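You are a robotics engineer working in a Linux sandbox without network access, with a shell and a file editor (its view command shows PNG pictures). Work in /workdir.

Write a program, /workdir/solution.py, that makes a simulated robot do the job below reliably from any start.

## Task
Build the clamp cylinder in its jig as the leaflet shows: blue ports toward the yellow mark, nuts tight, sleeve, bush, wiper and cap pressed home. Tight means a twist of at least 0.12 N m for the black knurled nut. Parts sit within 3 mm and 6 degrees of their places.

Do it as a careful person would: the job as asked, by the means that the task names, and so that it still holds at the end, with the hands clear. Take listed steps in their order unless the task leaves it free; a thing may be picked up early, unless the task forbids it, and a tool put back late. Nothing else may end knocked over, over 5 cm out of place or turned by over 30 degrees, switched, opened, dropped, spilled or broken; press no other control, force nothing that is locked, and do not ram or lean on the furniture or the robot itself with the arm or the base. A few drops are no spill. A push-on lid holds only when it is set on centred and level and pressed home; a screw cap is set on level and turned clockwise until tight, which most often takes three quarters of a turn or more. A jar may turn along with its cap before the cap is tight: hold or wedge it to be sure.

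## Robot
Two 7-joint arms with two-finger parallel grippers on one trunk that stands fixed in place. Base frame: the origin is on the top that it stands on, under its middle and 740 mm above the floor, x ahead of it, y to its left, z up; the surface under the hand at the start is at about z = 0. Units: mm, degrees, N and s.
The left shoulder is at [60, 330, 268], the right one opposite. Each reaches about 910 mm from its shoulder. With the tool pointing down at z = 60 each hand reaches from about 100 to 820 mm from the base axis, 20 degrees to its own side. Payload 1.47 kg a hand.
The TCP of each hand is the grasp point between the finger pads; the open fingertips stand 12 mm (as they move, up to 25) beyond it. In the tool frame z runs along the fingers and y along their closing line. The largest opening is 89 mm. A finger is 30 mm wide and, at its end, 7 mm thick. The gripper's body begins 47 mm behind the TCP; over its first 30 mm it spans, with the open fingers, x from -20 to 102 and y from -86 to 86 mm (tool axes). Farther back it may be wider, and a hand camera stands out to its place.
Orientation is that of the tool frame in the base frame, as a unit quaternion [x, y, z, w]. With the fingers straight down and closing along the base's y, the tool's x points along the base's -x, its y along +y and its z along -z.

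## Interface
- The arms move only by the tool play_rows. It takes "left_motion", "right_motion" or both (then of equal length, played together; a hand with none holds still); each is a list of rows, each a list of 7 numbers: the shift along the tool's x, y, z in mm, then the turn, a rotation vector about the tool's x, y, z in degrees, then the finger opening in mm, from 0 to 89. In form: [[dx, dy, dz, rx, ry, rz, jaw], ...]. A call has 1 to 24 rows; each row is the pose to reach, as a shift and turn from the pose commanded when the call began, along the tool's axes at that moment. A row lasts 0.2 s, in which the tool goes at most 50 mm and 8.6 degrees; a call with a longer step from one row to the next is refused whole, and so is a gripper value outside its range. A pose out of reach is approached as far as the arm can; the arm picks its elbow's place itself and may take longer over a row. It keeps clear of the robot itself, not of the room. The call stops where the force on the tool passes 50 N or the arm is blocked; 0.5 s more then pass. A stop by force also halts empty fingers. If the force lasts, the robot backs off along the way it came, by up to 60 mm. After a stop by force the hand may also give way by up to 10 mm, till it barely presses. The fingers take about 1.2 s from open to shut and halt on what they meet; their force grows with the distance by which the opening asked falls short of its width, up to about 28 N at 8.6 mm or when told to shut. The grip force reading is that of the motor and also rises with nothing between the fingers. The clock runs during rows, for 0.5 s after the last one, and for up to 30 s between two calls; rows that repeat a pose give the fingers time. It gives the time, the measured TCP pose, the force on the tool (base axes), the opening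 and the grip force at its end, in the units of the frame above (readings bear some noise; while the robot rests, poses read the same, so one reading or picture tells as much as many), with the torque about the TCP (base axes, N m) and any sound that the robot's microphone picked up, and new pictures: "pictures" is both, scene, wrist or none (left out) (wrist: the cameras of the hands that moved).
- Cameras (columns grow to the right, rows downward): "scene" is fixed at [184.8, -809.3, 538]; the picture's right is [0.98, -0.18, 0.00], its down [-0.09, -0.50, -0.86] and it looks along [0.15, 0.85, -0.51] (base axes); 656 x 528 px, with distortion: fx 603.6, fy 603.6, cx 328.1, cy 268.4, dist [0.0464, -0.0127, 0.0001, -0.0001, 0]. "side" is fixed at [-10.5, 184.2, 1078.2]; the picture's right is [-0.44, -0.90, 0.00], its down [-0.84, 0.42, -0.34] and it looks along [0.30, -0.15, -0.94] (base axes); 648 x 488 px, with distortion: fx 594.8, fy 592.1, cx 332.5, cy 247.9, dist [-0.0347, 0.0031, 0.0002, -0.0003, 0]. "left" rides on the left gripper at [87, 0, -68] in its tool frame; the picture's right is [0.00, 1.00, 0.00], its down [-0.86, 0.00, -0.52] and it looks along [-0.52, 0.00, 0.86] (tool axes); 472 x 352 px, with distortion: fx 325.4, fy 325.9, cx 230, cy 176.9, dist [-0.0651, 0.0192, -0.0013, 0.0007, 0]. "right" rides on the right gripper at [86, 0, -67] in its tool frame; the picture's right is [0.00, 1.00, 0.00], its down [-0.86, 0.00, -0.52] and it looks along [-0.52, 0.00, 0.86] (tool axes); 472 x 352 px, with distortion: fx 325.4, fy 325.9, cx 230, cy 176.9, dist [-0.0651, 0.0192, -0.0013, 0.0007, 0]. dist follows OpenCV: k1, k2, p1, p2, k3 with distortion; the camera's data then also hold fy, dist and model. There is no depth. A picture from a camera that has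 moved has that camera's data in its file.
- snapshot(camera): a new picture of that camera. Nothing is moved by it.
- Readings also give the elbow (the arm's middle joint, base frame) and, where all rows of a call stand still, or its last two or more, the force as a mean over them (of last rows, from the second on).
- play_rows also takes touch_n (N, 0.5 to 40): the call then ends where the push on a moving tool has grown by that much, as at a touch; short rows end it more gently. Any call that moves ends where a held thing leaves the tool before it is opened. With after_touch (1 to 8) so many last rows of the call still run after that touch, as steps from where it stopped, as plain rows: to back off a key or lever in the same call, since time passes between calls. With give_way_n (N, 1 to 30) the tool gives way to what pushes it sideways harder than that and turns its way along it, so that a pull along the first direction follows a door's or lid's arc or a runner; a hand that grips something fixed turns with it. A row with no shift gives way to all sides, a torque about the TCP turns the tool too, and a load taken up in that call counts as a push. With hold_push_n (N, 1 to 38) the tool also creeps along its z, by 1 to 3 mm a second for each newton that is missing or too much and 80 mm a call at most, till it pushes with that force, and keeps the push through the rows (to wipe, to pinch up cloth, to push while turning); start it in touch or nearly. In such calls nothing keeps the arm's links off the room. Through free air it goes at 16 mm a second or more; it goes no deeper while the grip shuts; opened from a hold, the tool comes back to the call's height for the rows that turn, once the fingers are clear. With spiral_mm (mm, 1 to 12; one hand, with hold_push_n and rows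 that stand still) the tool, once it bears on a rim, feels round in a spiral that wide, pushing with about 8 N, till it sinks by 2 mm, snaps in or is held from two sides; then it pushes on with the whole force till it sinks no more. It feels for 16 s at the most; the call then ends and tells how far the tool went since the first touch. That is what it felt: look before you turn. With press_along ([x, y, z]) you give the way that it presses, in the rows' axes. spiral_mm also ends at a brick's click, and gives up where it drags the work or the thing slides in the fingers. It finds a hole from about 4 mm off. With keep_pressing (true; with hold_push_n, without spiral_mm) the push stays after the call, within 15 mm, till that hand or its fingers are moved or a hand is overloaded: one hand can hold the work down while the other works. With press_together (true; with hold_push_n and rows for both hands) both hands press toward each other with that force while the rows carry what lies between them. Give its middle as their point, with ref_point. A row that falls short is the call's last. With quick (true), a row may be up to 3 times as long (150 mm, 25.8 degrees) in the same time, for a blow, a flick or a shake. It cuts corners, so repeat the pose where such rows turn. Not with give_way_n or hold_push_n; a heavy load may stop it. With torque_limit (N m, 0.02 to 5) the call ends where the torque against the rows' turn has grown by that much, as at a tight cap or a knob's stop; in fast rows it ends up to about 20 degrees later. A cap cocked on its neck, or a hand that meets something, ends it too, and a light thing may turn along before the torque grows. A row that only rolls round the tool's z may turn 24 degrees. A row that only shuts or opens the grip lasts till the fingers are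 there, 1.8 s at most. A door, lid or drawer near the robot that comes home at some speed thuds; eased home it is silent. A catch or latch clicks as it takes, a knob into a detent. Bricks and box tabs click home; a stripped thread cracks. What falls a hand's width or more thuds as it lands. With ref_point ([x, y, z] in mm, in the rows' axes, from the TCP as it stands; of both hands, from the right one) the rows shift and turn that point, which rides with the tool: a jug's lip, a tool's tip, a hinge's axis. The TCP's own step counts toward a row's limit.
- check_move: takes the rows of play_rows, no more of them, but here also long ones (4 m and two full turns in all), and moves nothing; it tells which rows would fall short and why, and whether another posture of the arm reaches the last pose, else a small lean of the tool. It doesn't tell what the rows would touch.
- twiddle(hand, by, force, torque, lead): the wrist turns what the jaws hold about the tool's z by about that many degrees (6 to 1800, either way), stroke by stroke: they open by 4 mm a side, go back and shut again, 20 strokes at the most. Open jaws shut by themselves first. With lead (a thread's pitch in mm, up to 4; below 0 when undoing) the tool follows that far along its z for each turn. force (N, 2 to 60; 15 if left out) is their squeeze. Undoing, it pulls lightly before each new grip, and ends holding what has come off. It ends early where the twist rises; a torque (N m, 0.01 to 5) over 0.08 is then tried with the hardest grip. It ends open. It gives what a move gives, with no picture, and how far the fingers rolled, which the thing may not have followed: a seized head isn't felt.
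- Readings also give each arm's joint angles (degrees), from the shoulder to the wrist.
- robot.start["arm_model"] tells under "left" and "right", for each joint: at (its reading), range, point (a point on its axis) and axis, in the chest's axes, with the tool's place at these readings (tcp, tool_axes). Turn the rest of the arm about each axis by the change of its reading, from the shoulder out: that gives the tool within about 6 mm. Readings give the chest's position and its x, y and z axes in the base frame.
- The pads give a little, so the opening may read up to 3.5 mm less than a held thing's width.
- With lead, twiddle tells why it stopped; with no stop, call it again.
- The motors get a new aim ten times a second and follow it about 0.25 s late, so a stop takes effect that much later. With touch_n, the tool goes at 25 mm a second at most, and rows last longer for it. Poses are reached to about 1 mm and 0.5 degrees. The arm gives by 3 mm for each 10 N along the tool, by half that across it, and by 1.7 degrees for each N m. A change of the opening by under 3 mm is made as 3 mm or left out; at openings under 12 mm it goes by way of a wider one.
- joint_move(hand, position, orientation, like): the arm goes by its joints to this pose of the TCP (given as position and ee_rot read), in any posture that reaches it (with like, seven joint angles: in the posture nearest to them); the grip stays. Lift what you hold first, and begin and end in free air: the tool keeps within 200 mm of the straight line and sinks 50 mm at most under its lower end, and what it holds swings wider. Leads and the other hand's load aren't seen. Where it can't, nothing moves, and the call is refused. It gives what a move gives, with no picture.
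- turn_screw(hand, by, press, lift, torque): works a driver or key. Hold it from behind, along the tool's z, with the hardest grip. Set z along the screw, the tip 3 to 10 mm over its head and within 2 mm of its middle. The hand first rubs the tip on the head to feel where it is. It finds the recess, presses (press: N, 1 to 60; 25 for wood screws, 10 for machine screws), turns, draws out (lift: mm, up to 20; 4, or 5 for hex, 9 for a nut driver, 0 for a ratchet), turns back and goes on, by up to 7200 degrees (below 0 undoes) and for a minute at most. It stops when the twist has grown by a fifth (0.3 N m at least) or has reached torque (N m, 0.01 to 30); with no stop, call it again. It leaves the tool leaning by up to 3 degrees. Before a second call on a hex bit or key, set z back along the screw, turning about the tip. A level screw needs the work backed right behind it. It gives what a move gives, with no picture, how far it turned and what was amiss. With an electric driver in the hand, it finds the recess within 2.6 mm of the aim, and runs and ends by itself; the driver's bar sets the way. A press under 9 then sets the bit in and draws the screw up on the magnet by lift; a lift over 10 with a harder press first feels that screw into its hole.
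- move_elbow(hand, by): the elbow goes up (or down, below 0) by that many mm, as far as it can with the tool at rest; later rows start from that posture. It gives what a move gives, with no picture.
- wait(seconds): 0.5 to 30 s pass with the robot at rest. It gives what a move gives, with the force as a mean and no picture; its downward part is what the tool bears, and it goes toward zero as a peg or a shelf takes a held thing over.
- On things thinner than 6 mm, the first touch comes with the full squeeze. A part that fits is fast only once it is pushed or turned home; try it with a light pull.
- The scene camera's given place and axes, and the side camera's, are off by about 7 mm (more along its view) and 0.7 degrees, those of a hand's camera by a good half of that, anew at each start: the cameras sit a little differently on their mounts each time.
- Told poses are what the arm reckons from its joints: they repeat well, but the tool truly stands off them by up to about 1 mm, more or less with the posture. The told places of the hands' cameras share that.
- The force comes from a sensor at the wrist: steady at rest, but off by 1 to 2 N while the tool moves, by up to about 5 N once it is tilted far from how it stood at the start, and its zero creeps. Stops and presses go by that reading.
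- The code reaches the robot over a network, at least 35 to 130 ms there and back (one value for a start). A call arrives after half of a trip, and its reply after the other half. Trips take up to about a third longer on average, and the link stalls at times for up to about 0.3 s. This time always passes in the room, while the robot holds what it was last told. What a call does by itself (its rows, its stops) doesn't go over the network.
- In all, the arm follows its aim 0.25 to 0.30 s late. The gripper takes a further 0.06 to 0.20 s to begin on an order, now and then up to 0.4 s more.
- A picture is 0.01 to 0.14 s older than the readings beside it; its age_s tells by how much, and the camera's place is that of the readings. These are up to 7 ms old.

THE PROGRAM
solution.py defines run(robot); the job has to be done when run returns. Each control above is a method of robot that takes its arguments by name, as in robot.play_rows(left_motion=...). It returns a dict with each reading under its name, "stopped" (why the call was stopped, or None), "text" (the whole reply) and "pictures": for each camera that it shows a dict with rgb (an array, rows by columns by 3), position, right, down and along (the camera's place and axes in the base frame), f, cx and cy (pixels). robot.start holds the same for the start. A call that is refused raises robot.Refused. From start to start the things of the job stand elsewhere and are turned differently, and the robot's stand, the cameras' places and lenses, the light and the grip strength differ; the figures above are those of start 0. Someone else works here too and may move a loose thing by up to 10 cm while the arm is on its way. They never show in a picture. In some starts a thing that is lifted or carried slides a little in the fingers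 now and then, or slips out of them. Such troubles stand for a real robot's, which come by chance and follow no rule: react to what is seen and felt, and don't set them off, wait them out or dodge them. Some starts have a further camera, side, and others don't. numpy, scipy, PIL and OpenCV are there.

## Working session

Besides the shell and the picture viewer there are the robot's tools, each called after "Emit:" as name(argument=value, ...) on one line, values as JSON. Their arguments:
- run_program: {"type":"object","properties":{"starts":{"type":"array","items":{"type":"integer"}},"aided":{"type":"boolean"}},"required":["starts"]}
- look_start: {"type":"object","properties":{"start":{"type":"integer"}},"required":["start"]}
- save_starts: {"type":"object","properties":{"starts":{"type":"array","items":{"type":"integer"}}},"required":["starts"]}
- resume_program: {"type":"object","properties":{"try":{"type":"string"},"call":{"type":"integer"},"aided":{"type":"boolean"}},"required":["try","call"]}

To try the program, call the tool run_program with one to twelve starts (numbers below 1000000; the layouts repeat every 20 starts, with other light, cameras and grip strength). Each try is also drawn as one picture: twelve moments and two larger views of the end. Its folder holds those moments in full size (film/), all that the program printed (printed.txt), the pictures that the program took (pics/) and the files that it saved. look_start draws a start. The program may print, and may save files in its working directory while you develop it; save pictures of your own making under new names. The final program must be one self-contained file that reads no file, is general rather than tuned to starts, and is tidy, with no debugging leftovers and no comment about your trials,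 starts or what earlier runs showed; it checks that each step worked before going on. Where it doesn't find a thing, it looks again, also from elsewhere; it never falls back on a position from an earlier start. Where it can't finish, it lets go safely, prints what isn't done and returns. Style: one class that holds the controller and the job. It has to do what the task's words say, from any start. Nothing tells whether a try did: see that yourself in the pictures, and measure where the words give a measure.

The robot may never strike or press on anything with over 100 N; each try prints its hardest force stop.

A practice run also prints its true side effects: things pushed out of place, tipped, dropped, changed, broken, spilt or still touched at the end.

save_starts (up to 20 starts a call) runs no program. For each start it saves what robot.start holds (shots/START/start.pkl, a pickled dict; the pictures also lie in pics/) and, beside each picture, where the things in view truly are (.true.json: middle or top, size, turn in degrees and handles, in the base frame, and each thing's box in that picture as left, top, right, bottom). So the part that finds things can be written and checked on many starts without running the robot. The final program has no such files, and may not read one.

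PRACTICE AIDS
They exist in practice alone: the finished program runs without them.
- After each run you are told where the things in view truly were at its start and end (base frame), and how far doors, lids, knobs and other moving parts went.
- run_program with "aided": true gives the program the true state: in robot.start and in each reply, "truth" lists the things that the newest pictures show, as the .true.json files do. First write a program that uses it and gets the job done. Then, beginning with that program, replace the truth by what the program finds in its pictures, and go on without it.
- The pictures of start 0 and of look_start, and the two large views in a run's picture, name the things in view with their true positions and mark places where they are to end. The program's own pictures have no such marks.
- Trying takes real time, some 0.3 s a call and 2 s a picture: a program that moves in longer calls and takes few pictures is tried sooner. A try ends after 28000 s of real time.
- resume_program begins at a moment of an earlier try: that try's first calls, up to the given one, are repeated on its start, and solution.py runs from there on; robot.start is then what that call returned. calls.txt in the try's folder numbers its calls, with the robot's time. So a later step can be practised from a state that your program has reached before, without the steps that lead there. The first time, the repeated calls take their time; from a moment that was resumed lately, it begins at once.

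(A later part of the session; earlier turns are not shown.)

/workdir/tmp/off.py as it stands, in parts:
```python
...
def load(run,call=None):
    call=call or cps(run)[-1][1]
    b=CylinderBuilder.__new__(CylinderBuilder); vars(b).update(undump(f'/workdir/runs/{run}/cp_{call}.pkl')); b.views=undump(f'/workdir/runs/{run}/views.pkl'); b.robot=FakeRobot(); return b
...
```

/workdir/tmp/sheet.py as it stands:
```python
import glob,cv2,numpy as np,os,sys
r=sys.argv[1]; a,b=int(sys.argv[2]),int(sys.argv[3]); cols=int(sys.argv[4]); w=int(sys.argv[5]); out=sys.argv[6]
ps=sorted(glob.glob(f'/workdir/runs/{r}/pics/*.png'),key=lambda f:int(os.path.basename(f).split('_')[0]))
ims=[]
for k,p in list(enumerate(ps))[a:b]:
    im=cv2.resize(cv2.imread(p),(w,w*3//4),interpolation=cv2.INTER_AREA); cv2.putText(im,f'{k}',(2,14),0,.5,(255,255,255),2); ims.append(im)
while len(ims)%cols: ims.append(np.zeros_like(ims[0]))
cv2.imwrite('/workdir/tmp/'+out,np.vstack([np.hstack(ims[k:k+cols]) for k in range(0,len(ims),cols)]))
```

```bash
cd /workdir && ls runs/067_start223/pics/*.png | wc -l && python3 - <<'E'
import glob,os,json
ps=sorted(glob.glob('/workdir/runs/067_start223/pics/*.png'),key=lambda f:int(os.path.basename(f).split('_')[0]))
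for k,p in list(enumerate(ps))[-40:]:
    c=json.load(open(p[:-4]+'.json')); print(k,os.path.basename(p),[round(x) for x in c['position']],[round(x,2) for x in c['along']])
E
tail -175 runs/067_start223/calls.txt | awk '{printf "%s:%s:%s ",$1,$2,substr($4,1,4)} END{print ""}'; echo; grep -n "CP bush" -A60 runs/065_start123/log.txt | sed 's/ T \[[^]]*\]//; s/  */ /g' | cut -c1-170 | head -50
```

```text
113
73 667_left.png [454, -190, 134] [-0.26, 0.45, -0.86]
74 692_left.png [272, -31, 229] [-0.0, 0.91, -0.4]
75 722_left.png [359, -214, 188] [-0.52, 0.04, -0.86]
76 724_left.png [359, -214, 134] [-0.52, 0.04, -0.86]
77 742_left.png [271, -245, 188] [0.45, 0.26, -0.85]
78 744_left.png [270, -244, 135] [0.45, 0.26, -0.86]
79 755_left.png [304, -264, 321] [0.14, 0.24, -0.96]
80 758_left.png [489, -245, 220] [-0.05, 0.52, -0.85]
81 762_left.png [418, -190, 189] [0.38, 0.35, -0.86]
82 764_left.png [418, -190, 133] [0.38, 0.35, -0.86]
83 790_left.png [421, -76, 189] [0.26, -0.45, -0.86]
84 792_left.png [420, -77, 134] [0.26, -0.45, -0.86]
85 813_left.png [430, 172, 229] [-0.91, 0.0, -0.4]
86 946_right.png [-68, -92, 181] [0.36, -0.62, -0.69]
87 950_right.png [-50, -121, 96] [0.44, -0.76, -0.48]
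88 962_right.png [-71, -49, 322] [0.28, -0.0, -0.96]
89 970_left.png [-107, -192, 188] [0.42, 0.59, -0.69]
90 974_left.png [-78, -171, 258] [0.26, 0.45, -0.85]
91 978_left.png [-78, -171, 258] [0.26, 0.45, -0.86]
92 982_left.png [-78, -171, 256] [0.26, 0.45, -0.85]
93 986_left.png [-78, -170, 257] [0.26, 0.45, -0.85]
94 990_left.png [-77, -170, 257] [0.26, 0.45, -0.86]
95 994_left.png [-77, -171, 257] [0.26, 0.45, -0.85]
96 998_left.png [-77, -170, 256] [0.26, 0.45, -0.85]
97 1003_left.png [-77, -170, 256] [0.26, 0.45, -0.86]
98 1007_left.png [-78, -172, 258] [0.26, 0.45, -0.85]
99 1011_left.png [-78, -171, 258] [0.26, 0.45, -0.85]
100 1015_left.png [-77, -171, 256] [0.26, 0.45, -0.86]
101 1019_left.png [-78, -171, 256] [0.26, 0.45, -0.86]
102 1023_left.png [-78, -170, 256] [0.26, 0.45, -0.86]
103 1027_left.png [-78, -170, 256] [0.26, 0.45, -0.86]
104 1031_left.png [-78, -171, 256] [0.26, 0.45, -0.85]
105 1035_left.png [-78, -170, 256] [0.26, 0.45, -0.86]
106 1039_left.png [-78, -170, 256] [0.26, 0.45, -0.85]
107 1043_left.png [-78, -170, 256] [0.26, 0.45, -0.86]
108 1047_left.png [-77, -171, 257] [0.26, 0.45, -0.86]
109 1051_left.png [-78, -170, 256] [0.26, 0.45, -0.85]
110 1055_left.png [-77, -171, 256] [0.26, 0.45, -0.85]
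111 1059_left.png [-77, -171, 256] [0.26, 0.45, -0.85]
112 1064_left.png [-77, -170, 256] [0.26, 0.45, -0.85]
821:1437.2:play 822:1450.6:twid 823:1451.9:play 824:1453.1:play 825:1454.2:play 826:1457.2:join 827:1458.0:play 828:1458.8:play 829:1462.0:play 830:1476.5:twid 831:1477.9:play 832:1479.1:play 833:1480.2:play 834:1481.3:join 835:1482.1:play 836:1482.9:play 837:1486.1:play 838:1498.0:twid 839:1499.3:play 840:1500.5:play 841:1501.6:play 842:1504.2:join 843:1505.0:play 844:1505.8:play 845:1509.0:play 846:1521.9:twid 847:1523.2:play 848:1524.4:play 849:1525.5:play 850:1529.0:join 851:1529.8:play 852:1530.6:play 853:1533.8:play 854:1549.3:twid 855:1550.6:play 856:1551.8:play 857:1552.9:play 858:1555.2:join 859:1556.0:play 860:1556.8:play 861:1560.0:play 862:1574.3:twid 863:1575.6:play 864:1576.8:play 865:1577.9:play 866:1579.0:join 867:1579.8:play 868:1580.6:play 869:1583.8:play 870:1595.5:twid 871:1596.8:play 872:1598.0:play 873:1601.0:play 874:1603.9:join 875:1607.8:join 876:1609.0:play 877:1610.6:play 878:1610.7:snap 879:1612.0:play 880:1613.1:join 881:1614.5:play 882:1614.5:snap 883:1616.2:play 884:1617.2:play 885:1619.2:play 886:1621.1:play 887:1621.9:play 888:1622.9:play 889:1624.7:play 890:1626.2:join 891:1629.4:join 892:1630.2:play 893:1632.0:play 894:1632.1:snap 895:1633.4:join 896:1637.2:join 897:1642.9:join 898:1644.1:play 899:1645.9:play 900:1646.0:snap 901:1649.8:play 902:1651.0:join 903:1652.7:play 904:1652.8:snap 905:1656.3:play 906:1658.2:join 907:1659.9:play 908:1660.0:snap 909:1663.0:play 910:1664.8:join 911:1666.5:play 912:1666.6:snap 913:1669.3:play 914:1671.1:join 915:1672.8:play 916:1672.9:snap 917:1675.9:play 918:1677.7:join 919:1679.5:play 920:1679.5:snap 921:1682.2:play 922:1684.1:join 923:1685.8:play 924:1685.9:snap 925:1688.5:play 926:1690.3:join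 927:1692.0:play 928:1692.1:snap 929:1694.7:play 930:1696.5:join 931:1698.3:play 932:1698.3:snap 933:1701.8:play 934:1703.6:join 935:1705.3:play 936:1705.4:snap 937:1708.7:play 938:1710.5:join 939:1712.2:play 940:1712.3:snap 941:1714.8:play 942:1716.6:join 943:1718.4:play 944:1718.5:snap 945:1720.9:play 946:1722.7:join 947:1724.4:play 948:1724.5:snap 949:1727.0:play 950:1728.8:join 951:1730.5:play 952:1730.6:snap 953:1732.9:play 954:1734.7:join 955:1736.5:play 956:1736.6:snap 957:1739.0:play 958:1740.8:join 959:1742.5:play 960:1742.6:snap 961:1744.9:play 962:1746.7:join 963:1748.4:play 964:1748.5:snap 965:1750.8:play 966:1752.5:join 967:1754.4:play 968:1754.4:snap 969:1756.7:play 970:1758.5:join 971:1760.2:play 972:1760.3:snap 973:1762.8:play 974:1764.6:join 975:1766.3:play 976:1766.4:snap 977:1768.7:play 978:1770.5:join 979:1772.4:play 980:1772.5:snap 981:1774.7:play 982:1776.5:join 983:1778.2:play 984:1778.3:snap 985:1780.5:play 986:1782.3:join 987:1784.1:play 988:1784.2:snap 989:1786.4:play 990:1788.2:join 991:1789.9:play 992:1790.0:snap 993:1791.2:play 994:1796.2:join 995:1797.0:join 

653:CP bush call 931 t 1715.4
654- fetch(bush) t1715
655- orient(bush@[ 6.9 -221.3 11.5] z[0.0, 0.0, 1.0]) t1715
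656- orient -> True cpu0.0
657- choose_grasp(bush@[ 6.9 -221.3 11.5] z[0.0, 0.0, 1.0], fn) t1715
658- choose_grasp -> grasp(right yaw300 lean-30 aside6 d4.0 o38 c2.5) cpu2.4
659- pick(bush@[ 6.9 -221.3 11.5] z[0.0, 0.0, 1.0], grasp(right yaw300 lean-30 aside6 d4.0 o38 c2.5)) t1715
660- look 80 right nut[-22.0, -22.1, 122.0]t0 nut[22.0, 21.9, 122.0]t0 nut[22.0, -22.1, 122.0]t0
661- measure True bush@[ 7.1 -220.5 11. ] z[-0.0, 0.0, 1.0] m0.88 n77 err [ 0.1 0.5 -1. ]
662- look 81 right nut[-22.0, -22.1, 122.0]t0 nut[22.0, 21.9, 122.0]t0 nut[22.0, -22.1, 122.0]t0
663- measure True bush@[ 7.5 -220.9 10.7] z[-0.0, 0.0, 1.0] m0.75 n122 err [ 0.5 0.1 -1.3]
664- feel->True to [ 4.8 -216.3 38.5] t 1737.2 [ 4.4 -216.3 38.2] e [-0.4 -0. -0.3] F [-0.9, -0.3, -0.3] w 38.4 
665- pick -> True cpu0.3
666- fetch -> True cpu2.7
667- insert(bush) t1741
668- LOST 1742.6 play_rows stopped in row 5 (right hand): the held thing left the tool; the commanded pose is now the measured one bush [ 5.1 -216.6 247.3] 14.8 thud
669- look_for(bush@[ 7.8 -221.3 219.7] z[0.0, -0.0, 1.0]) t1743
670- search([ 7.8 -221.3 219.7], fn, [view0,view1,view2,view3]) t1743
671- look 82 right nut[-22.0, -22.1, 122.0]t0 nut[22.0, 21.9, 122.0]t0 nut[22.0, -22.1, 122.0]t0
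672- add_parts([view82], [[-252.2 -481.3],[267.8 38.7]], [view0,view1,view2,view3], 0.90) t1747
673- look_closer(bush@[ 44.7 -239.7 11.4] z[0.0, -0.0, -1.0]) t1747
674- look 83 right nut[-22.0, -22.1, 122.0]t0 nut[22.0, 21.9, 122.0]t0 nut[22.0, -22.1, 122.0]t0
675- look_closer -> view83 cpu0.1
676- measure True bush@[ 44.1 -239.5 11.2] z[-0.0, -0.0, -1.0] m0.78 n71 err [ 0.1 0.5 -0.8]
677- fetch(bush) t1752
678- orient(bush@[ 44.1 -239.5 11.2] z[-0.0, -0.0, -1.0]) t1752
679- orient -> True cpu0.0
680- choose_grasp(bush@[ 44.1 -239.5 11.2] z[-0.0, -0.0, -1.0], fn) t1752
681- move_aside(bush@[ 44.1 -239.5 11.2] z[-0.0, -0.0, -1.0]) t1752
682- choose_grasp(bush@[ 44.1 -239.5 11.2] z[-0.0, -0.0, -1.0], fn) t1752
683- choose_grasp(bush@[ 44.1 -239.5 11.2] z[-0.0, -0.0, -1.0], fn) t1752
684- move_aside -> False cpu1.2
685- free_up(bush@[ 44.1 -239.5 11.2] z[-0.0, -0.0, -1.0]) t1752
686- choose_grasp(bush@[ 44.1 -239.5 11.2] z[-0.0, -0.0, -1.0], fn) t1752
687- choose_grasp(bush@[ 44.1 -239.5 11.2] z[-0.0, -0.0, -1.0], fn) t1752
688- free_up -> False cpu1.1
689- is_still_there(bush@[ 44.1 -239.5 11.2] z[-0.0, -0.0, -1.0]) t1752
690- look_closer(bush@[ 44.1 -239.5 11.2] z[-0.0, -0.0, -1.0]) t1752
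691- look 84 right nut[-22.0, -22.1, 122.0]t0 nut[22.0, 21.9, 122.0]t0 nut[22.0, -22.1, 122.0]t0
692- look_closer -> view84 cpu0.1
693- measure True bush@[ 43.9 -239.8 10.6] z[0.0, -0.0, -1.0] m0.78 n72 err [-0.1 0.2 -1.4]
694- is_still_there -> True cpu0.7
695- drag(bush@[ 43.9 -239.8 10.6] z[0.0, -0.0, -1.0]) t1758
696- fetch -> False cpu3.3
697- fetch(bush) t1758
698- orient(bush@[ 43.9 -239.8 10.6] z[0.0, -0.0, -1.0]) t1758
699- orient -> True cpu0.0
700- choose_grasp(bush@[ 43.9 -239.8 10.6] z[0.0, -0.0, -1.0], fn) t1758
701- move_aside(bush@[ 43.9 -239.8 10.6] z[0.0, -0.0, -1.0]) t1758
702- choose_grasp(bush@[ 43.9 -239.8 10.6] z[0.0, -0.0, -1.0], fn) t1758
```

```bash
cd /workdir && md5sum solution.py data/solution_067.py && python3 tmp/sheet.py 067_start223 86 94 4 460 s223.png && ls runs/067_start223/film
```

```text
c392f47063b42e446442c6837366d8b4  solution.py
c392f47063b42e446442c6837366d8b4  data/solution_067.py
00_0s.png
01_57s.png
02_105s.png
03_165s.png
04_263s.png
05_405s.png
06_657s.png
07_809s.png
08_998s.png
09_1229s.png
10_1529s.png
11_1797s.png
```

View /workdir/tmp/s223.png

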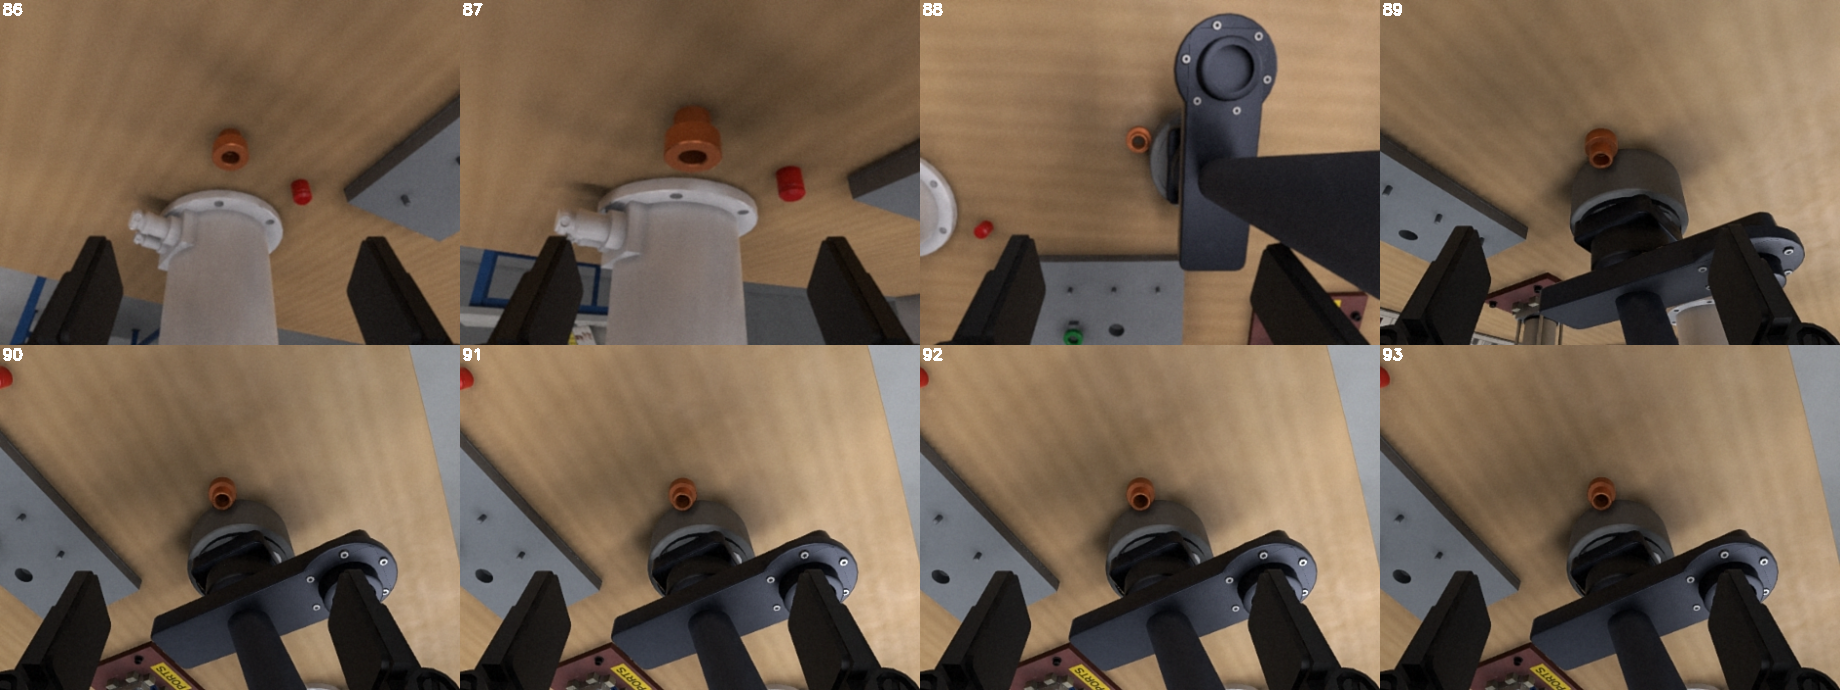

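View /workdir/runs/067_start223/film.png

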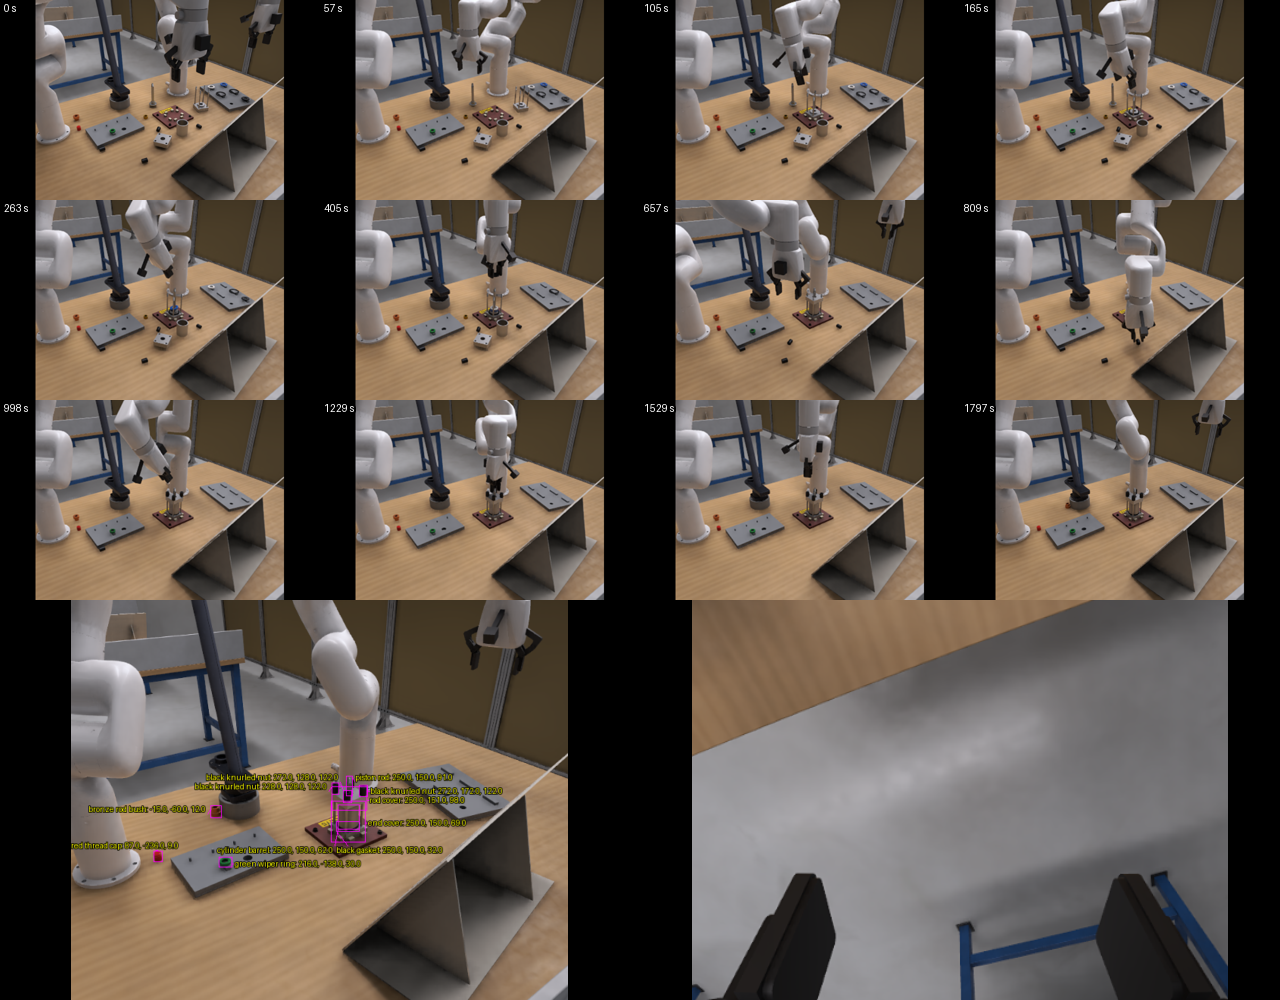

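```bash
cd /workdir && md5sum solution.py data/solution_067.py && wc -l solution.py && ls && cat tmp/endm.py && echo ------- && cat tmp/inner.py && echo ------ && cat tmp/sheet.py
```

```text
c392f47063b42e446442c6837366d8b4  solution.py
c392f47063b42e446442c6837366d8b4  data/solution_067.py
2338 solution.py
__pycache__
build.py
data
devaid.py
devlib.py
pics
runs
shots
solution.py
src
start0
tmp
work.py
import glob,cv2,numpy as np,os,re
runs=sorted(glob.glob('/workdir/runs/066_start*'))
def tile(ims,cols,w,h):
    ims=[cv2.resize(i,(w,h),interpolation=cv2.INTER_AREA) for i in ims]
    while len(ims)%cols: ims.append(np.zeros((h,w,3),np.uint8))
    return np.vstack([np.hstack(ims[k:k+cols]) for k in range(0,len(ims),cols)])
A=[];B=[]
for r in runs:
    im=cv2.imread(sorted(glob.glob(r+'/film/*.png'))[-1]); cv2.putText(im,r[-3:],(8,36),0,1.2,(255,255,255),3); A.append(im)
    p=sorted(glob.glob(r+'/pics/*.png'),key=lambda f:int(os.path.basename(f).split('_')[0]))[-1]
    im=cv2.imread(p); cv2.putText(im,r[-3:],(8,30),0,1,(255,255,255),2); B.append(im)
cv2.imwrite('/workdir/tmp/endA.png',tile(A,4,470,378)); cv2.imwrite('/workdir/tmp/endB.png',tile(B,4,472,352))
-------
# the picture of the cylinder taken just before the barrel goes on = last picture aimed at the sleeve's seat
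import glob,cv2,numpy as np,os,json
J={200:(350,50),202:(400,-100),203:(250,150),205:(400,100),207:(400,200),209:(350,150),212:(400,-200),213:(400,100),214:(300,150),216:(400,-100),218:(550,50),219:(400,200)}
ims=[]
for s,(x,y) in J.items():
    ps=sorted(glob.glob(f'/workdir/runs/066_start{s}/pics/*.png'),key=lambda f:int(os.path.basename(f).split('_')[0]))
    best=None
    for p in ps:
        c=json.load(open(p[:-4]+'.json')); o=np.array(c['position']); R=np.array([c['right'],c['down'],c['along']])
        l=R@(np.array([x,y,69.5])-o); 
        if l[2]<50: continue
        d=np.linalg.norm(l); 
        if abs(d-230)<4 and abs(l[0])<4 and abs(l[1]/l[2]+0.066)<0.012: best=(p,c,l)
    p,c,l=best; u,v=int(c['cx']+c['f']*l[0]/l[2]),int(c['cy']+c['f']*l[1]/l[2])
    im=cv2.resize(cv2.imread(p)[v-75:v+45,u-70:u+70],None,fx=3,fy=3,interpolation=cv2.INTER_CUBIC)[::-1,::-1].copy(); cv2.putText(im,str(s),(6,30),0,1,(255,255,255),2); ims.append(im)
cv2.imwrite('/workdir/tmp/inner.png',np.vstack([np.hstack(ims[k:k+4]) for k in range(0,12,4)]))
------
import glob,cv2,numpy as np,os,sys
r=sys.argv[1]; a,b=int(sys.argv[2]),int(sys.argv[3]); cols=int(sys.argv[4]); w=int(sys.argv[5]); out=sys.argv[6]
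ps=sorted(glob.glob(f'/workdir/runs/{r}/pics/*.png'),key=lambda f:int(os.path.basename(f).split('_')[0]))
ims=[]
for k,p in list(enumerate(ps))[a:b]:
    im=cv2.resize(cv2.imread(p),(w,w*3//4),interpolation=cv2.INTER_AREA); cv2.putText(im,f'{k}',(2,14),0,.5,(255,255,255),2); ims.append(im)
while len(ims)%cols: ims.append(np.zeros_like(ims[0]))
cv2.imwrite('/workdir/tmp/'+out,np.vstack([np.hstack(ims[k:k+cols]) for k in range(0,len(ims),cols)]))
```

```bash
cd /workdir && sed -i 's/066_start/067_start/' tmp/endm.py tmp/inner.py && sed -i 's/^J=.*/J={221:(350,200),223:(250,150),224:(400,0),226:(350,250),227:(400,200),228:(350,150),229:(350,150),230:(400,0),231:(400,-100),233:(400,100),235:(400,100),237:(350,200)}/' tmp/inner.py && python3 tmp/endm.py && python3 tmp/inner.py; ls -la tmp/endA.png tmp/endB.png tmp/inner.png
```

```text
-rw-r--r-- 1 agent agent 2200178 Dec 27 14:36 tmp/endA.png
-rw-r--r-- 1 agent agent 2822091 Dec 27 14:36 tmp/endB.png
-rw-r--r-- 1 agent agent 2141808 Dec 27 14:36 tmp/inner.png
```

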